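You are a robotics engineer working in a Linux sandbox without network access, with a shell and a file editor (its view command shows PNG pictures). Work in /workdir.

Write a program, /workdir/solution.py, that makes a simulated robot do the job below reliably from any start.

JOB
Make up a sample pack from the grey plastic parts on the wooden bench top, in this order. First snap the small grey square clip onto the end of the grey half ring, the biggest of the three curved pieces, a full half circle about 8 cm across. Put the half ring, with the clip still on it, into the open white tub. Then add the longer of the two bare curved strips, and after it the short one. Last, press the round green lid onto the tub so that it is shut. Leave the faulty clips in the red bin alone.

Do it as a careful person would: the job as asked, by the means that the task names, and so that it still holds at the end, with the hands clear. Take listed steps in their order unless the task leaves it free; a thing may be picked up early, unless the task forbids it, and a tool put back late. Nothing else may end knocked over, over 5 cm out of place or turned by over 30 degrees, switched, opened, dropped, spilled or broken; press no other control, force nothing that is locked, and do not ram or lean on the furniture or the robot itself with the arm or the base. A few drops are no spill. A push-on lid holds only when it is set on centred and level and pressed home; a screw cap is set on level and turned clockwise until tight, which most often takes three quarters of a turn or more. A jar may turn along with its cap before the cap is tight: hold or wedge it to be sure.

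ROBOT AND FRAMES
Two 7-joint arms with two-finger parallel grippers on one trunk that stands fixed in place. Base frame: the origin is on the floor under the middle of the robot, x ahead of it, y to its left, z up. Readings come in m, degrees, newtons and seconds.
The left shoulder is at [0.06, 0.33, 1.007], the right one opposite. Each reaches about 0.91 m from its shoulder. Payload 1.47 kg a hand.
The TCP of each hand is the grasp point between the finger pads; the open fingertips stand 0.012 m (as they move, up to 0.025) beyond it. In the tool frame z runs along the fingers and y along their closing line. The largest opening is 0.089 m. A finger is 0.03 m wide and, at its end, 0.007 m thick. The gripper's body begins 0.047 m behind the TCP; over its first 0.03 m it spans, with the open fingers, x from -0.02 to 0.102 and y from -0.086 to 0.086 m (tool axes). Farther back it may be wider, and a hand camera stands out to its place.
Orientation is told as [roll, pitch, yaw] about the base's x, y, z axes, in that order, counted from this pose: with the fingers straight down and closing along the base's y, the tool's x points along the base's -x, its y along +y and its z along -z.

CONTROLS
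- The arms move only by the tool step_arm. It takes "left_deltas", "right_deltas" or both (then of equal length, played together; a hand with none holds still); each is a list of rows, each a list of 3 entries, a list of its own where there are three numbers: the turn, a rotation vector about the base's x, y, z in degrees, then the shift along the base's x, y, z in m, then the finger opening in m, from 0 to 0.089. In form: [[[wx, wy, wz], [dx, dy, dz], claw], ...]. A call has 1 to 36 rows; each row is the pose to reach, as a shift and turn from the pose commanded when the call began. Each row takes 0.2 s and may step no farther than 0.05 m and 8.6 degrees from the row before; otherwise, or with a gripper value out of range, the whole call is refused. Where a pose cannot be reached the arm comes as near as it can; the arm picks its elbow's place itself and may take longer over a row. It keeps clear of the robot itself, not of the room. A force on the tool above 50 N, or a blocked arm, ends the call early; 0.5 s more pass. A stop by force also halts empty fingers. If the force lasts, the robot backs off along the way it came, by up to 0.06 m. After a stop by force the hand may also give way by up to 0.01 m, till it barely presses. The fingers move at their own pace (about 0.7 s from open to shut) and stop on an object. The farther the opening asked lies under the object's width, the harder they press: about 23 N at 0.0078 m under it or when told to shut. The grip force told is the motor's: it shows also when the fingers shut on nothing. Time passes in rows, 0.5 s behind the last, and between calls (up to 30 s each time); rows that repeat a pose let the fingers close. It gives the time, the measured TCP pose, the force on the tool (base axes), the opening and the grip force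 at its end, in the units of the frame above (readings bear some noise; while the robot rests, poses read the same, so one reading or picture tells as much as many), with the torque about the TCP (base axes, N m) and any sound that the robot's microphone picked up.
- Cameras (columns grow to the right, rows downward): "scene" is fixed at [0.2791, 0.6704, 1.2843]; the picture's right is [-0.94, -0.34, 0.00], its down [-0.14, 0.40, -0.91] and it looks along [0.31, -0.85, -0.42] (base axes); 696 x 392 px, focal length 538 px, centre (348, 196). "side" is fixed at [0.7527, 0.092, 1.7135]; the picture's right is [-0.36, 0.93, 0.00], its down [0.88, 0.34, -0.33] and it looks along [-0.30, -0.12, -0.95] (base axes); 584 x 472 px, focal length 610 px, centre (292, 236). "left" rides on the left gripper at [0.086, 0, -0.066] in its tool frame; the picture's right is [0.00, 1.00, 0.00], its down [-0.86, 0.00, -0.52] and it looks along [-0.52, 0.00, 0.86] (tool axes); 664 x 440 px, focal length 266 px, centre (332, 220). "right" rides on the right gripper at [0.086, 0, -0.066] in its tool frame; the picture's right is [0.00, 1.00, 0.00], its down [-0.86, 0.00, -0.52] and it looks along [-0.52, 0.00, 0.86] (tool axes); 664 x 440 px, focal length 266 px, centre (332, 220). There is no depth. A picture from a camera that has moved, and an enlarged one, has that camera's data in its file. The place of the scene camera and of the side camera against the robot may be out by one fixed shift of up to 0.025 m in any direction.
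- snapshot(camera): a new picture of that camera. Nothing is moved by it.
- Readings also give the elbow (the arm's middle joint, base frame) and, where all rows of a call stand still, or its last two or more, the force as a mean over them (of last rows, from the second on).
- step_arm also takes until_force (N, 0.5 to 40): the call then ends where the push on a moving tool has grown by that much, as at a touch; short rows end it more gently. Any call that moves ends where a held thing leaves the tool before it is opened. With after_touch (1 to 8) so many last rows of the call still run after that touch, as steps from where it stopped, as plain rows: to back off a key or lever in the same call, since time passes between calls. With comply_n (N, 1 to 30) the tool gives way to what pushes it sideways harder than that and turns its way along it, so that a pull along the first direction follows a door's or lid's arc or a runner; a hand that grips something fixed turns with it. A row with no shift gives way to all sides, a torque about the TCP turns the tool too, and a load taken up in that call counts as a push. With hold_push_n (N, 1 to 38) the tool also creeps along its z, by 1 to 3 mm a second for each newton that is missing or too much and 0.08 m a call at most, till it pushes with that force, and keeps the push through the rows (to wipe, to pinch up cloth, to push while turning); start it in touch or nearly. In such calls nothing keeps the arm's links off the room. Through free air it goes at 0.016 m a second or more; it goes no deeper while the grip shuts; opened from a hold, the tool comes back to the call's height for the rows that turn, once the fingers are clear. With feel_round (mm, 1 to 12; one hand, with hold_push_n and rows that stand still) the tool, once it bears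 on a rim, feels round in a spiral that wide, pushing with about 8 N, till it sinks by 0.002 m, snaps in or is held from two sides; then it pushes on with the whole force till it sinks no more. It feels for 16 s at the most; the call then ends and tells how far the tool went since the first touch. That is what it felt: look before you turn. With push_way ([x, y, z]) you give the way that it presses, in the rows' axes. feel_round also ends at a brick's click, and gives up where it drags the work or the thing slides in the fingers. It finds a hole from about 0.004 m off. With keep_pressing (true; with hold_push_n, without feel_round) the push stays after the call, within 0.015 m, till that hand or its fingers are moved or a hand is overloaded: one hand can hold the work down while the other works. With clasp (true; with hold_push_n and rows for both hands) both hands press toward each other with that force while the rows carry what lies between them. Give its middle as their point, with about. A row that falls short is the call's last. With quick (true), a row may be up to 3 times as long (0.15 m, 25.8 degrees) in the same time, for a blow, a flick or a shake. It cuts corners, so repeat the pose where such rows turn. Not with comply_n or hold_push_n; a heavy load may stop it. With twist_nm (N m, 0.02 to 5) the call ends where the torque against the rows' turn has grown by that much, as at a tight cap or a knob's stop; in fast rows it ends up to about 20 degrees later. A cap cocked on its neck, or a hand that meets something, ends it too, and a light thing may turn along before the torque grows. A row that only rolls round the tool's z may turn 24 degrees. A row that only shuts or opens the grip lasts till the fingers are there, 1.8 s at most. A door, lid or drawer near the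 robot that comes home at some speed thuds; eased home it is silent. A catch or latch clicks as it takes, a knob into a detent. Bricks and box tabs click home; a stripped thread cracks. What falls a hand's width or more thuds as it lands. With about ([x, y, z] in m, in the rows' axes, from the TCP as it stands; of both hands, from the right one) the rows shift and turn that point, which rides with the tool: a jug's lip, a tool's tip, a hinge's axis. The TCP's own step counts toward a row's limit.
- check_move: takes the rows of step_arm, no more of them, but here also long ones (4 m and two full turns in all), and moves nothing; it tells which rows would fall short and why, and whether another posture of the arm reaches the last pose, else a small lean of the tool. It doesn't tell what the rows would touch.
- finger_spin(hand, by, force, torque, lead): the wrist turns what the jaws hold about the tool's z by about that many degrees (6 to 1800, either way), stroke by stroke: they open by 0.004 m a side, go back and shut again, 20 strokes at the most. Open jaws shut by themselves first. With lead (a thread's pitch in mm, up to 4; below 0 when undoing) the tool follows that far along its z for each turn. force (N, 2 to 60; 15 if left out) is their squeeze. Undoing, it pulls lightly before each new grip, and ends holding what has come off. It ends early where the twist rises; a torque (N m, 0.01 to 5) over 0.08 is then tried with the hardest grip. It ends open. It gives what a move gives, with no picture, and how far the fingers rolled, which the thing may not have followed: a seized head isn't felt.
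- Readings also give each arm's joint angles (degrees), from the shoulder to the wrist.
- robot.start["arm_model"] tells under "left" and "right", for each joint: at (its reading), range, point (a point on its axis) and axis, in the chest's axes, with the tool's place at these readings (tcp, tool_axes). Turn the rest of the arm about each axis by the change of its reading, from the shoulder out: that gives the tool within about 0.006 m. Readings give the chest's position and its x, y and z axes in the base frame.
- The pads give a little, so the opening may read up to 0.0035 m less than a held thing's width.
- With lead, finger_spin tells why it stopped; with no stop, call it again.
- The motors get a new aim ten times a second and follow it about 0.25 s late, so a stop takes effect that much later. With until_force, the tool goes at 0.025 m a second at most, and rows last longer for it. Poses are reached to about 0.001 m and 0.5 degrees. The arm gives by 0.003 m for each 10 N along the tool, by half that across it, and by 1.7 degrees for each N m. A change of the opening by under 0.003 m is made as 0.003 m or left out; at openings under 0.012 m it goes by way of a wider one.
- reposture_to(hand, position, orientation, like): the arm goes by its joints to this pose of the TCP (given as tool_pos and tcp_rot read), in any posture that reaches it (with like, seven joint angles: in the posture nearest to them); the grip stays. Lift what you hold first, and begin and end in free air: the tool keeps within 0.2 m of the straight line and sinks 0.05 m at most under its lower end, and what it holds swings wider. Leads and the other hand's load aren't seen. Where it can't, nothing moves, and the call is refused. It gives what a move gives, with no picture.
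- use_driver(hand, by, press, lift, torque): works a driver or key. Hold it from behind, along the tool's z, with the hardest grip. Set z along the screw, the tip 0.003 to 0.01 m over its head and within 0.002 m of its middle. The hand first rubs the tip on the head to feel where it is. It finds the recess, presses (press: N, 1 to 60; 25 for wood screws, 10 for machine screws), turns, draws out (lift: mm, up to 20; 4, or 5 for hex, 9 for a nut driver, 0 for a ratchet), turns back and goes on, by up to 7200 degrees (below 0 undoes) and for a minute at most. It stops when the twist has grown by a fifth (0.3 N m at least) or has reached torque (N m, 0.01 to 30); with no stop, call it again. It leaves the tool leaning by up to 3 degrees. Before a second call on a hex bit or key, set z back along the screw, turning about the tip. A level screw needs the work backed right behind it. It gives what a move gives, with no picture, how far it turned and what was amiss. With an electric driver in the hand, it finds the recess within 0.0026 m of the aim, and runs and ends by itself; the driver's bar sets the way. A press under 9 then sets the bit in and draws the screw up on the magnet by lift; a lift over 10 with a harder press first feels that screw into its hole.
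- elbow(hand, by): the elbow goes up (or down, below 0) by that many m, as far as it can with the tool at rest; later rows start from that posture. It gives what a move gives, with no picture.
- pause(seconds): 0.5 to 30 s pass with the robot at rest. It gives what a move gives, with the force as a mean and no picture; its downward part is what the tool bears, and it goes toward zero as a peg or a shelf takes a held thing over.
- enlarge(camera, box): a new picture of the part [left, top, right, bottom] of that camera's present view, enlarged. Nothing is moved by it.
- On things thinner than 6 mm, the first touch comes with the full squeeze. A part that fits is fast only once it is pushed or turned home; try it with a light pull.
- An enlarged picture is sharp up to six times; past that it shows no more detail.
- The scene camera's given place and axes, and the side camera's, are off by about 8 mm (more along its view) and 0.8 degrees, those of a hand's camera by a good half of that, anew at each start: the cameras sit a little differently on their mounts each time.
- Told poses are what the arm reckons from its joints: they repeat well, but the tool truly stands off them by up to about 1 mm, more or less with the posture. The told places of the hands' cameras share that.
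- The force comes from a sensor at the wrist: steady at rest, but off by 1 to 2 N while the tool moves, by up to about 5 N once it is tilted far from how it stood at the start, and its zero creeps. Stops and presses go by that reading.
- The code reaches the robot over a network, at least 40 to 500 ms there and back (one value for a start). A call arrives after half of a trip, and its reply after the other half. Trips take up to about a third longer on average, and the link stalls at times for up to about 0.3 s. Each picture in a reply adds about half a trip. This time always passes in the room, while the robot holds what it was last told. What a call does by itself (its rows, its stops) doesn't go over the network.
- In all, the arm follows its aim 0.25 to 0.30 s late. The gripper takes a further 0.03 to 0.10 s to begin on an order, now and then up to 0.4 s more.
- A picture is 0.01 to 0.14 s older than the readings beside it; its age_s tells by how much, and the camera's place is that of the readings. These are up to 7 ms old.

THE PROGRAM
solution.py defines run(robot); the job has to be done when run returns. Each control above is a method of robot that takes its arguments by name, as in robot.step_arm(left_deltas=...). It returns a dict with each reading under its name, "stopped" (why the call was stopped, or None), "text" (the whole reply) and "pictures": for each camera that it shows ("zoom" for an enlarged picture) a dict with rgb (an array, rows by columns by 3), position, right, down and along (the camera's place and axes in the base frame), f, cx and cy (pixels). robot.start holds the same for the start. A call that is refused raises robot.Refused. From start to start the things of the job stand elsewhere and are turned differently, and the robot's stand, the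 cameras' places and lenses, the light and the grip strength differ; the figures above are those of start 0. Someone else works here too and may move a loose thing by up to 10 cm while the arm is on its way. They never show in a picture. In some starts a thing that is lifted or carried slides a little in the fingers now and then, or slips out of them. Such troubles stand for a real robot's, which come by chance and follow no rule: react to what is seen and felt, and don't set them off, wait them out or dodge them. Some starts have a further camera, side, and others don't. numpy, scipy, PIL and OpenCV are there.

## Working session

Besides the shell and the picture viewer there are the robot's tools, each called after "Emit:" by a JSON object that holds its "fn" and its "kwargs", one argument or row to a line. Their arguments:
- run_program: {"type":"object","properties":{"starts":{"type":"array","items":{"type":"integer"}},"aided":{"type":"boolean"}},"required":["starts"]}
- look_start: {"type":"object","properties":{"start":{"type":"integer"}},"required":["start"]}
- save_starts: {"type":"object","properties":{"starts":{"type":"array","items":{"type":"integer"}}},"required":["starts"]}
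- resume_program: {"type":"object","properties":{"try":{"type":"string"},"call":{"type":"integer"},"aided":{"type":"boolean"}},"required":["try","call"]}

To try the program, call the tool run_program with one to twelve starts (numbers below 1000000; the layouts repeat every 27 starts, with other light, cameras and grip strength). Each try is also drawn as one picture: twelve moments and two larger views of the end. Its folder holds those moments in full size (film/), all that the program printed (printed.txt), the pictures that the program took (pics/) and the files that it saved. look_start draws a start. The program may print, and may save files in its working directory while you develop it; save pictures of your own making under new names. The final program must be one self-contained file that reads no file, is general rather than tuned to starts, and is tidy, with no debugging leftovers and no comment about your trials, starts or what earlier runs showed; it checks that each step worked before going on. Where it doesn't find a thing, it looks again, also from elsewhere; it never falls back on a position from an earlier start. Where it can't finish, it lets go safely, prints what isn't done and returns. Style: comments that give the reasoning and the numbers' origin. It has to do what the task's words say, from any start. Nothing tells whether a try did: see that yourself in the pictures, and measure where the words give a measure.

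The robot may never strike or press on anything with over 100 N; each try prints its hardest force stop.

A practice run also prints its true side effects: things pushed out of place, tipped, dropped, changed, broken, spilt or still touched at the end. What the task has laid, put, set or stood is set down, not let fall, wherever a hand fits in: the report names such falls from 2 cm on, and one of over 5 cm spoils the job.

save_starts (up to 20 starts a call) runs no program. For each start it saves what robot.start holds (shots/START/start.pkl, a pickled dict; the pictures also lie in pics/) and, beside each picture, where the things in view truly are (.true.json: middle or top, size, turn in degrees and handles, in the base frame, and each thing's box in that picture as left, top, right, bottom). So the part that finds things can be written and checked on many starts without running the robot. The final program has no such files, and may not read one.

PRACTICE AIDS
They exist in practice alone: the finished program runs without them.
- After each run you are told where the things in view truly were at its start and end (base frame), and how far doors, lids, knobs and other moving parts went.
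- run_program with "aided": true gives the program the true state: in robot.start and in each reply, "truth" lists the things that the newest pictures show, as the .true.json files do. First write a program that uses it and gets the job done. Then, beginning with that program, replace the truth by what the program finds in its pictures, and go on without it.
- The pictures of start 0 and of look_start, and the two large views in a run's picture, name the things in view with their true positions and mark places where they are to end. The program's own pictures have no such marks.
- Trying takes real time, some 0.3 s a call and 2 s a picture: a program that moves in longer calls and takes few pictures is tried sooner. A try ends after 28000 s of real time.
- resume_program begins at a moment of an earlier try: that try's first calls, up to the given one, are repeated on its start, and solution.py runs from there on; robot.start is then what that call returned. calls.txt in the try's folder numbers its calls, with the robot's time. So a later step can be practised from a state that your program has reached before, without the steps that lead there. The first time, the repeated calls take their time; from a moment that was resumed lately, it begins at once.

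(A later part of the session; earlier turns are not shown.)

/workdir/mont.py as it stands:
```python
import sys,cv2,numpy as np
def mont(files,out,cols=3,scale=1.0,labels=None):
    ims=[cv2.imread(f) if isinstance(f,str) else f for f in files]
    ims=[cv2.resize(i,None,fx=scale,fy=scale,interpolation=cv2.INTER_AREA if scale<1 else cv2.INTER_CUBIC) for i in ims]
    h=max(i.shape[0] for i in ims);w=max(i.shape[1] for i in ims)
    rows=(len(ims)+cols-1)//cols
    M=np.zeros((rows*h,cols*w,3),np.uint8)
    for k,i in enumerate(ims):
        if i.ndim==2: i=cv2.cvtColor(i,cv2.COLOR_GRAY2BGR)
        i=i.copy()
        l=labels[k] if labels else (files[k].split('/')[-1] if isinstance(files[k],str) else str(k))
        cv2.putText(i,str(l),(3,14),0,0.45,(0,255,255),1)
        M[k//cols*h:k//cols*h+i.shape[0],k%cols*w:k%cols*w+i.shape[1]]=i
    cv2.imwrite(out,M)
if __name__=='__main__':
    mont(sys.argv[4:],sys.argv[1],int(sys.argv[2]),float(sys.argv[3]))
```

View /tmp/a.png

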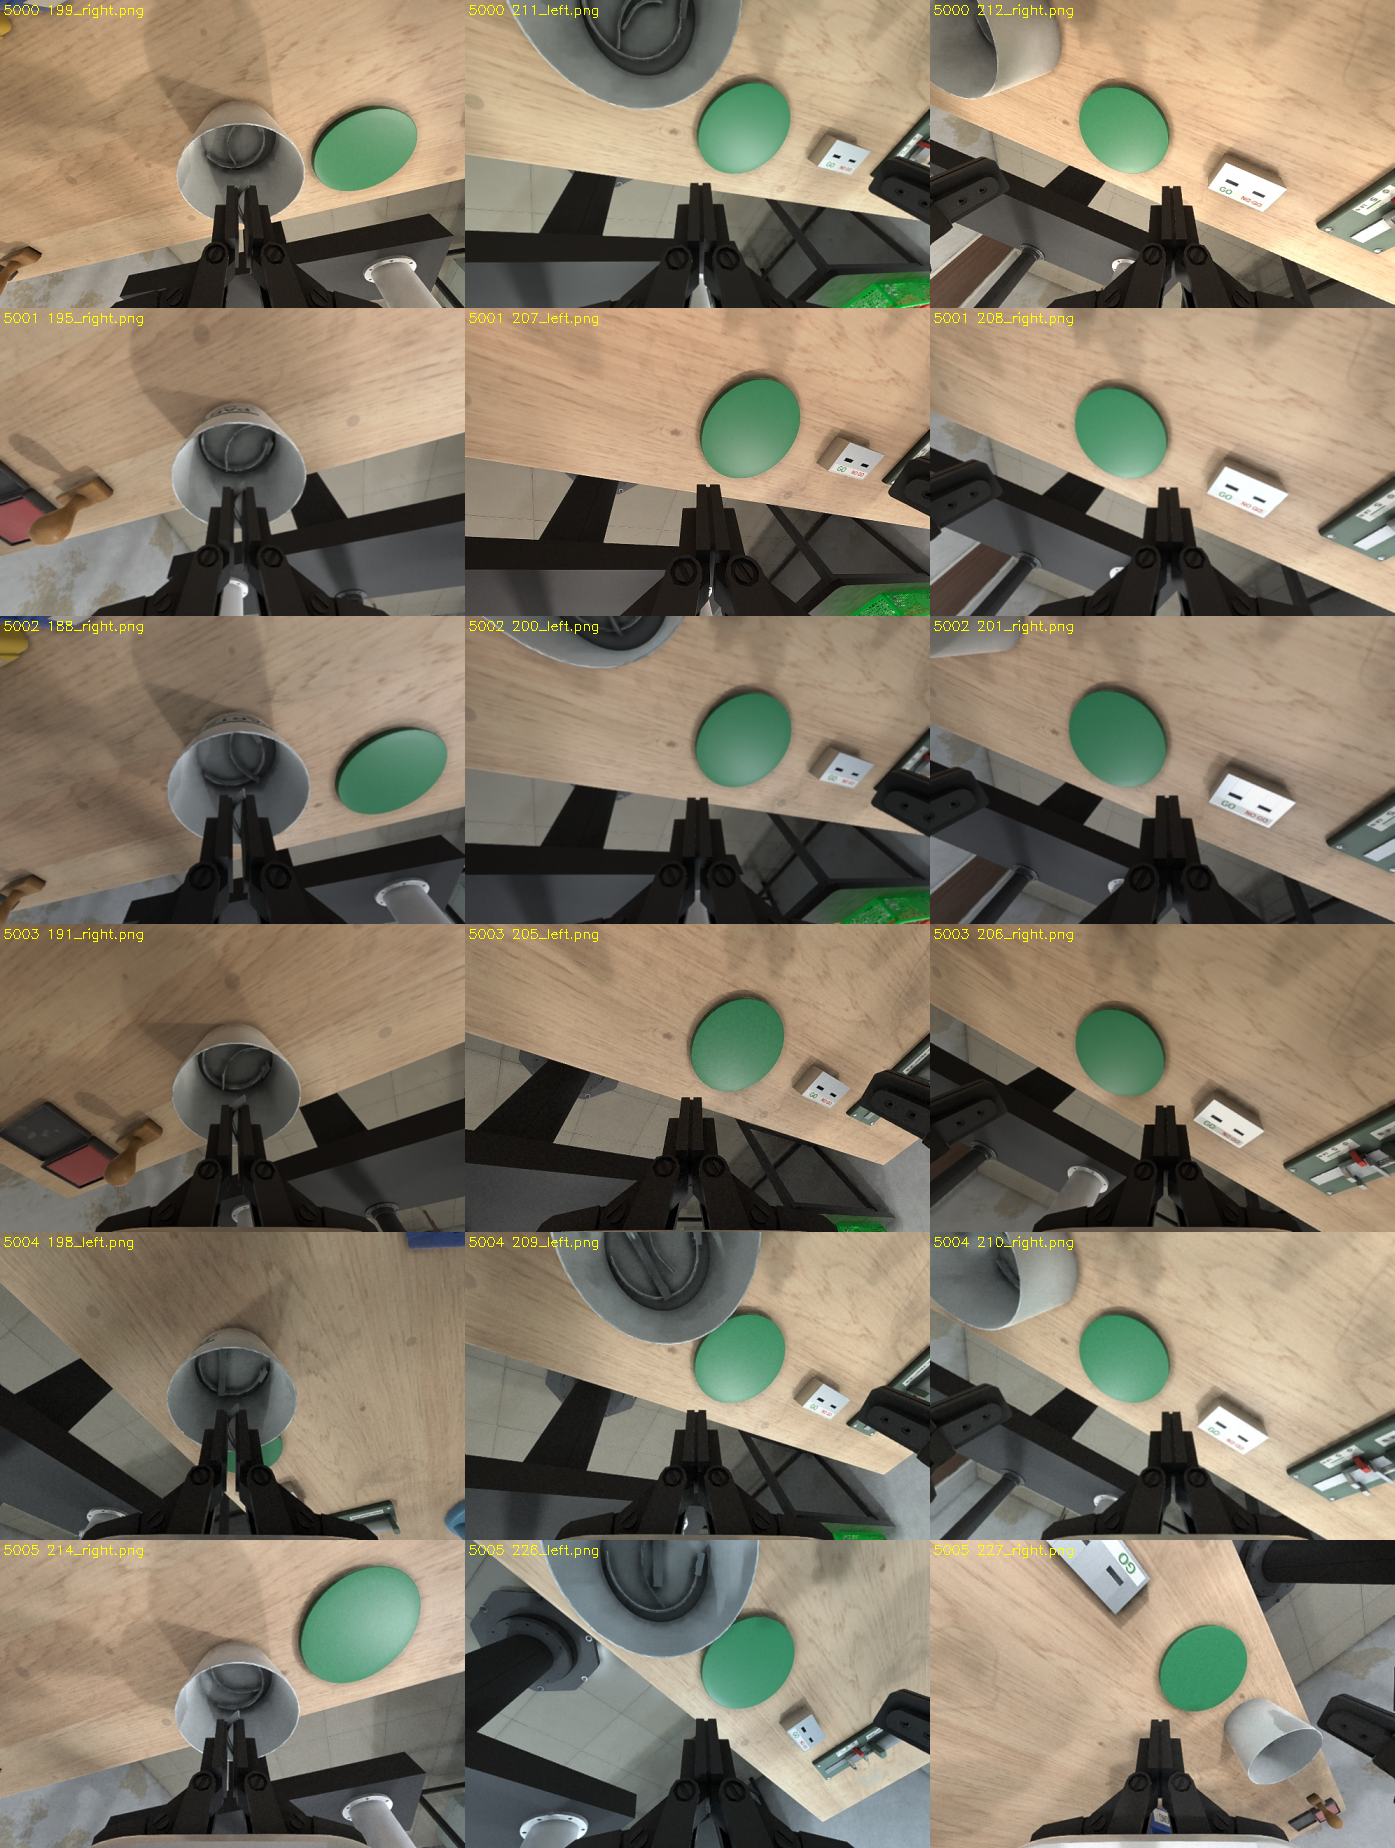

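View /tmp/b.png

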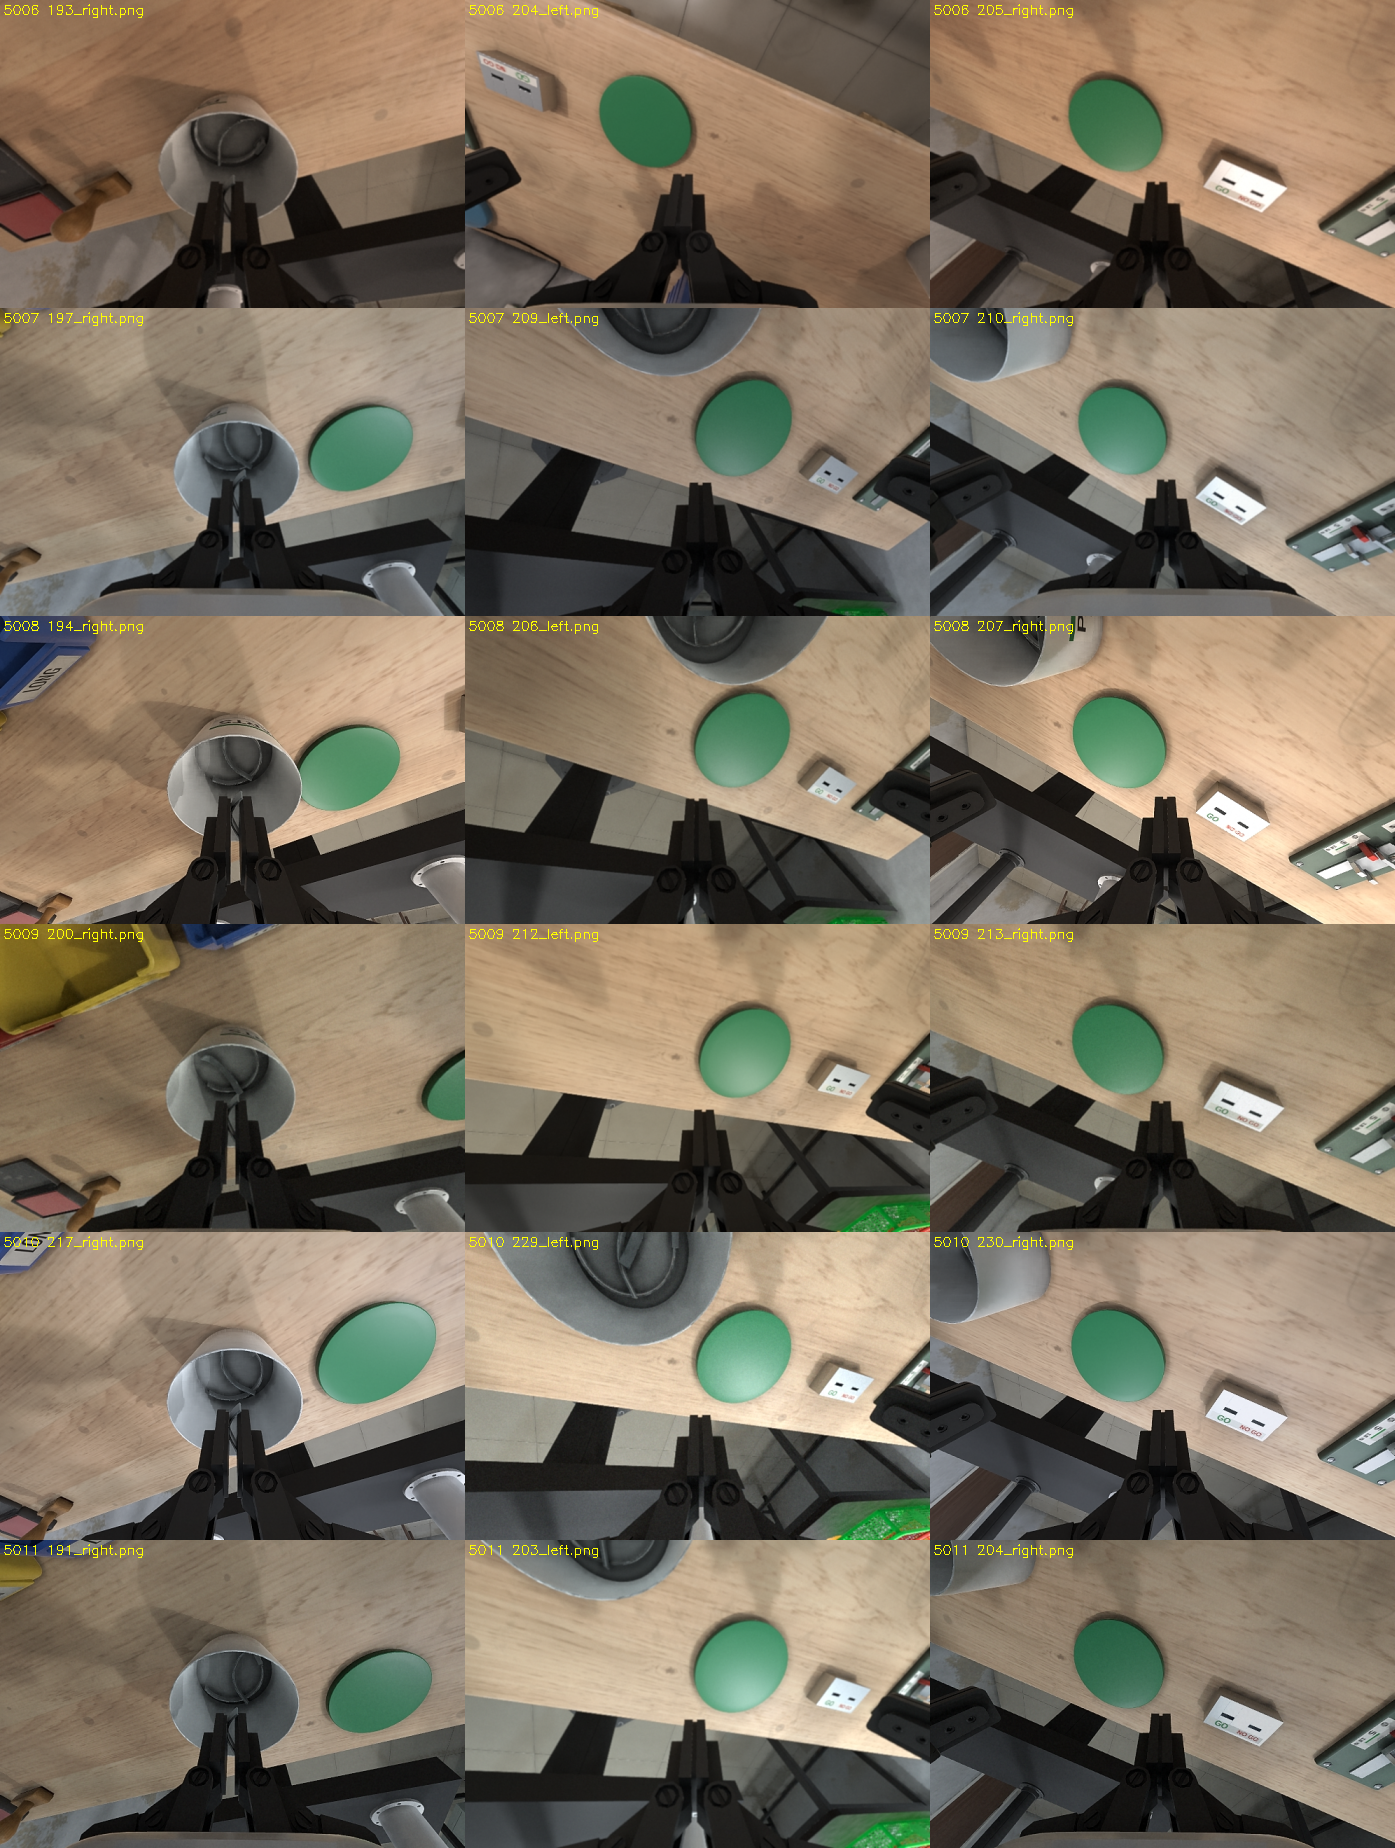

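```bash
cd /workdir && python3 - <<'E'
from mont import mont
import glob,os,json,cv2,numpy as np
fs=[];ls=[]
for s in (5001,5002,5004,5006,5008,5009):
    R=f'runs/031_start{s}'
    ps=[p for p in sorted(glob.glob(R+'/pics/*.png')) if 'zoom' not in p and int(os.path.basename(p)[:3])>130]
    n=[int(os.path.basename(p)[:3]) for p in ps]
    k=next(i for i in range(len(n)-1) if n[i+1]==n[i]+1)
    for p in (ps[k-5],ps[k-3],ps[k-1]):
        im=cv2.imread(p)
        c=im[140:340,232:432].astype(np.float32)
        c=(255*(c/255)**0.65).astype(np.uint8)
        fs.append(cv2.resize(c,None,fx=2.2,fy=2.2,interpolation=cv2.INTER_CUBIC));ls.append(f'{s} '+os.path.basename(p))
mont(fs[:9],'/tmp/a.png',3,1.0,ls[:9])
mont(fs[9:],'/tmp/b.png',3,1.0,ls[9:])
E
```

```text
(no output)
```

View /tmp/a.png

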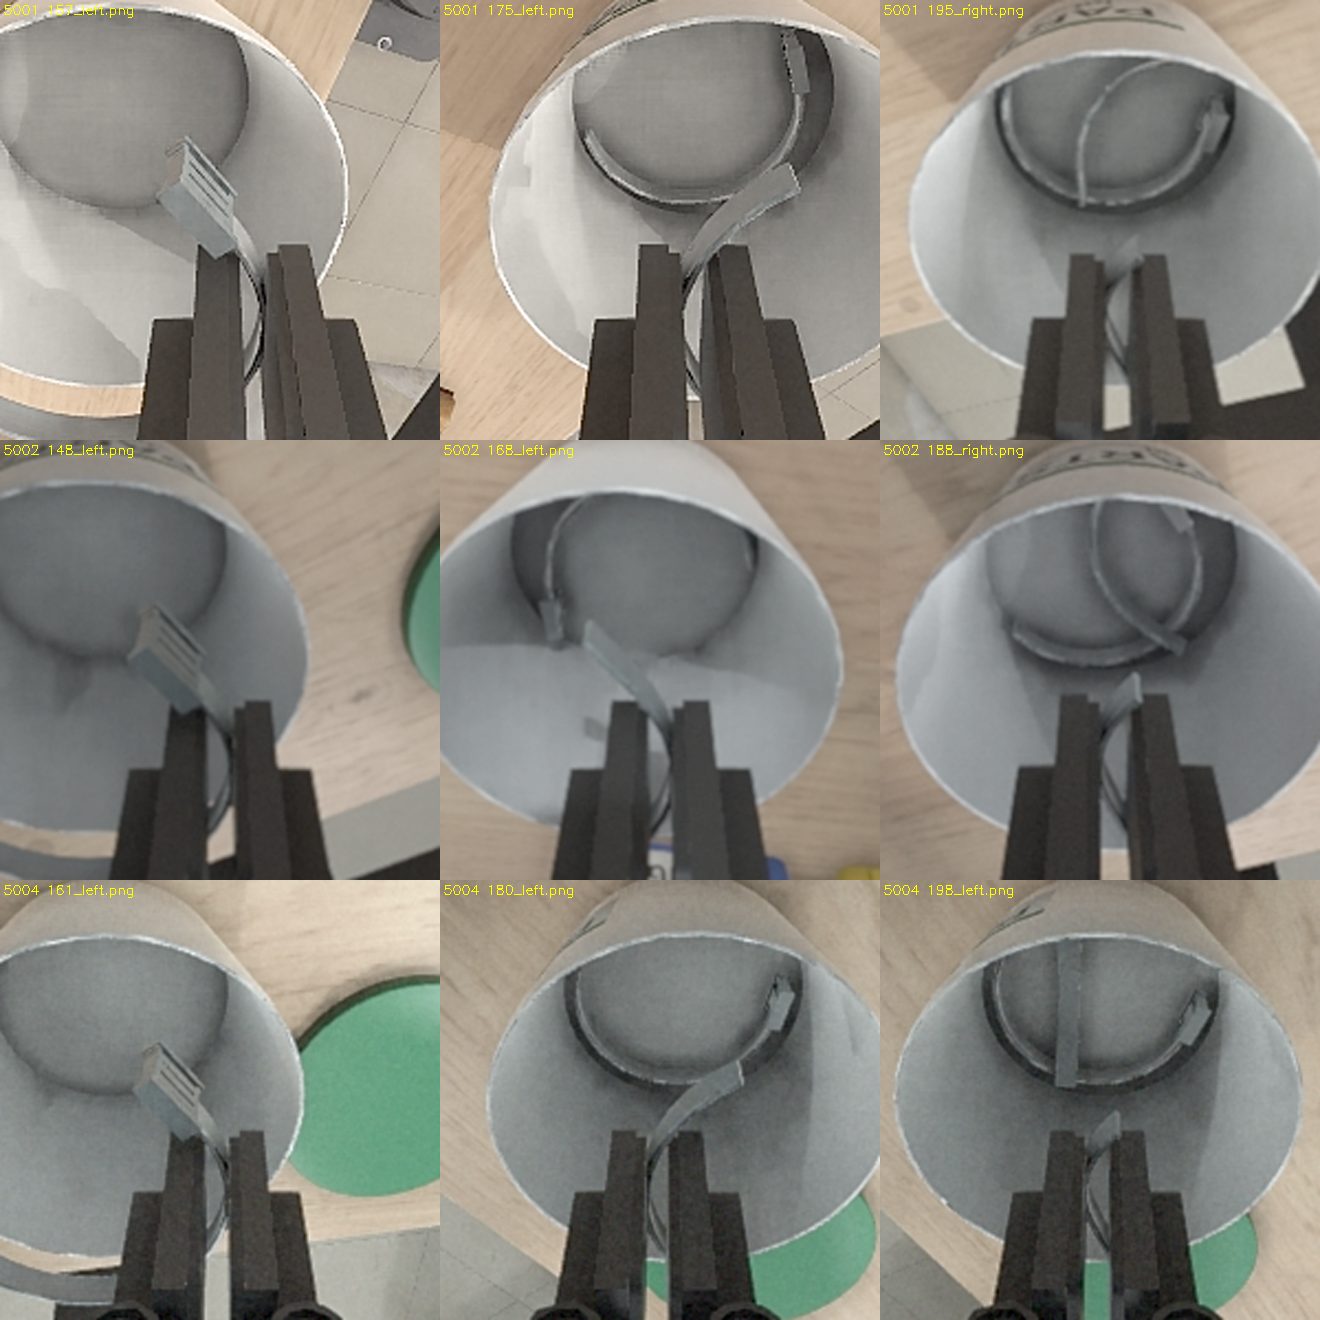

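View /tmp/b.png

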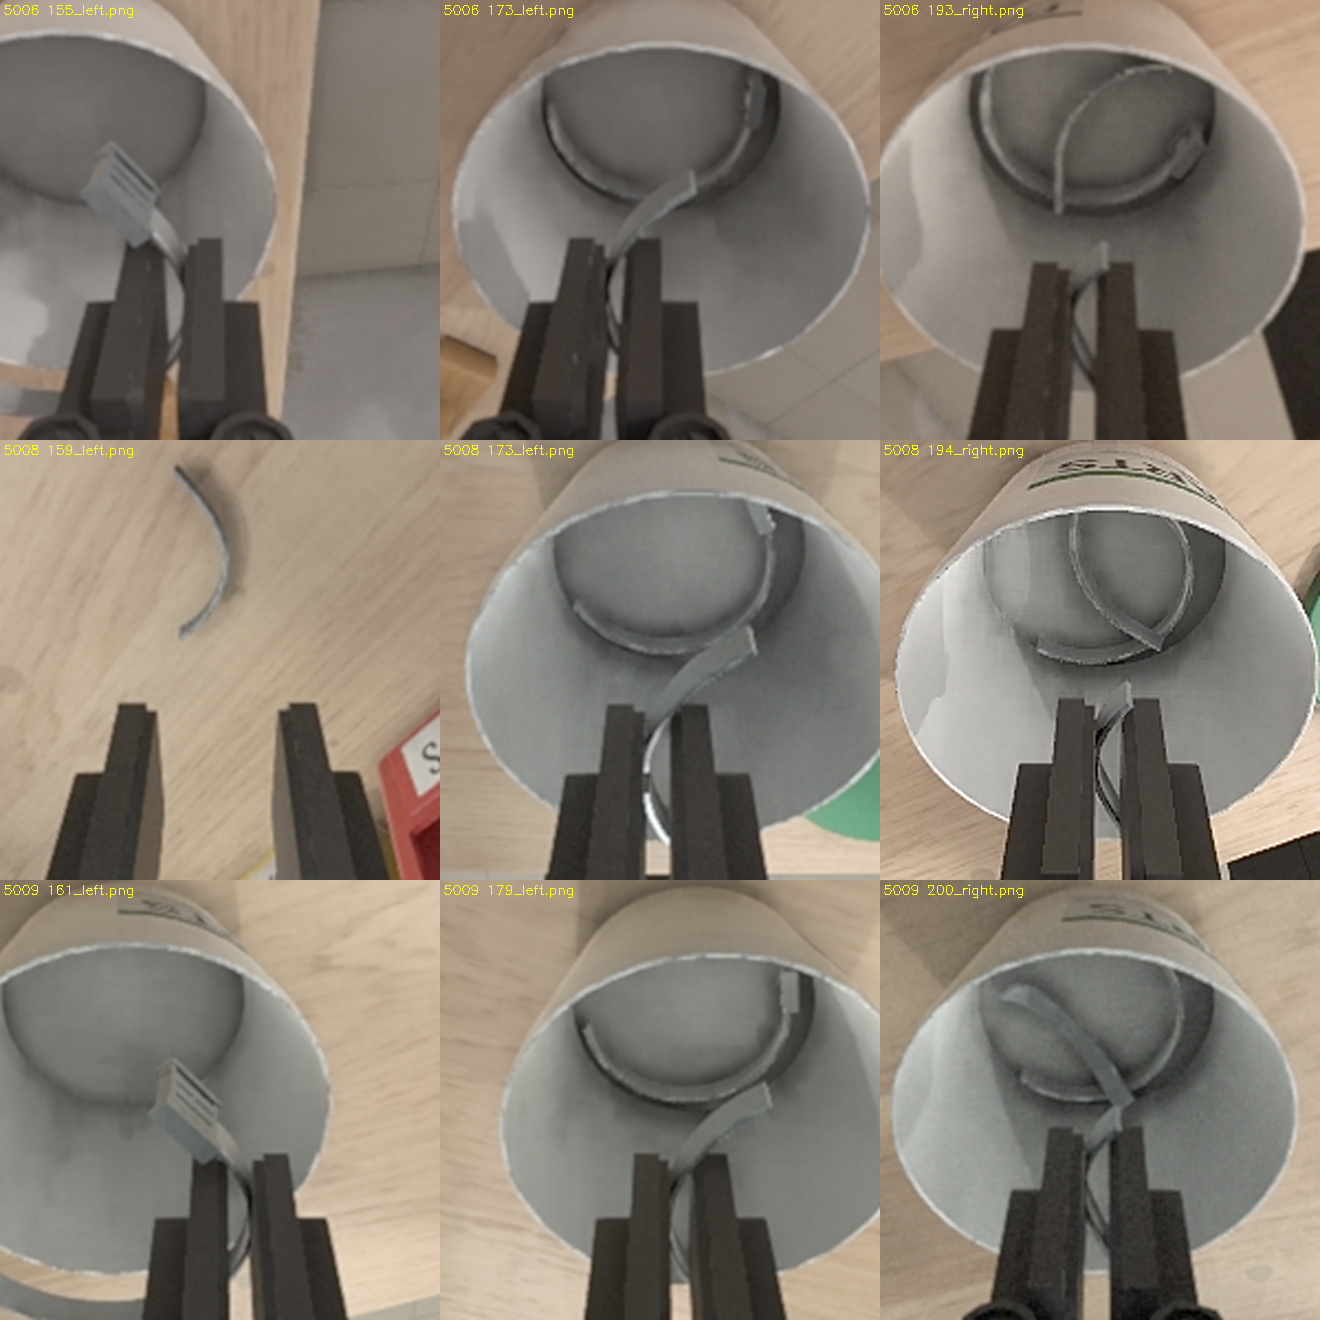

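```bash
cd /workdir && md5sum solution.py runs/031_start50*/solution.py | awk '{print $1}' | sort | uniq -c; cat runs/031_start50*/printed.txt | sort | uniq -c; grep -nE "open\(|imread|imwrite|pickle|np\.load|np\.save|truth|DEV|Tape" solution.py; grep -niE "trial|earlier run|practice|start [0-9]|debug" solution.py; grep -n "^import\|^from" solution.py
```

```text
     13 734d074abdaa04cd46f68395046e56d0
     12 The sample pack is made up and shut.
17:import functools
18:import itertools
20:import cv2
21:import numpy as np
22:from scipy.optimize import least_squares
23:from scipy.spatial.transform import Rotation
24:from scipy.stats import siegelslopes
```

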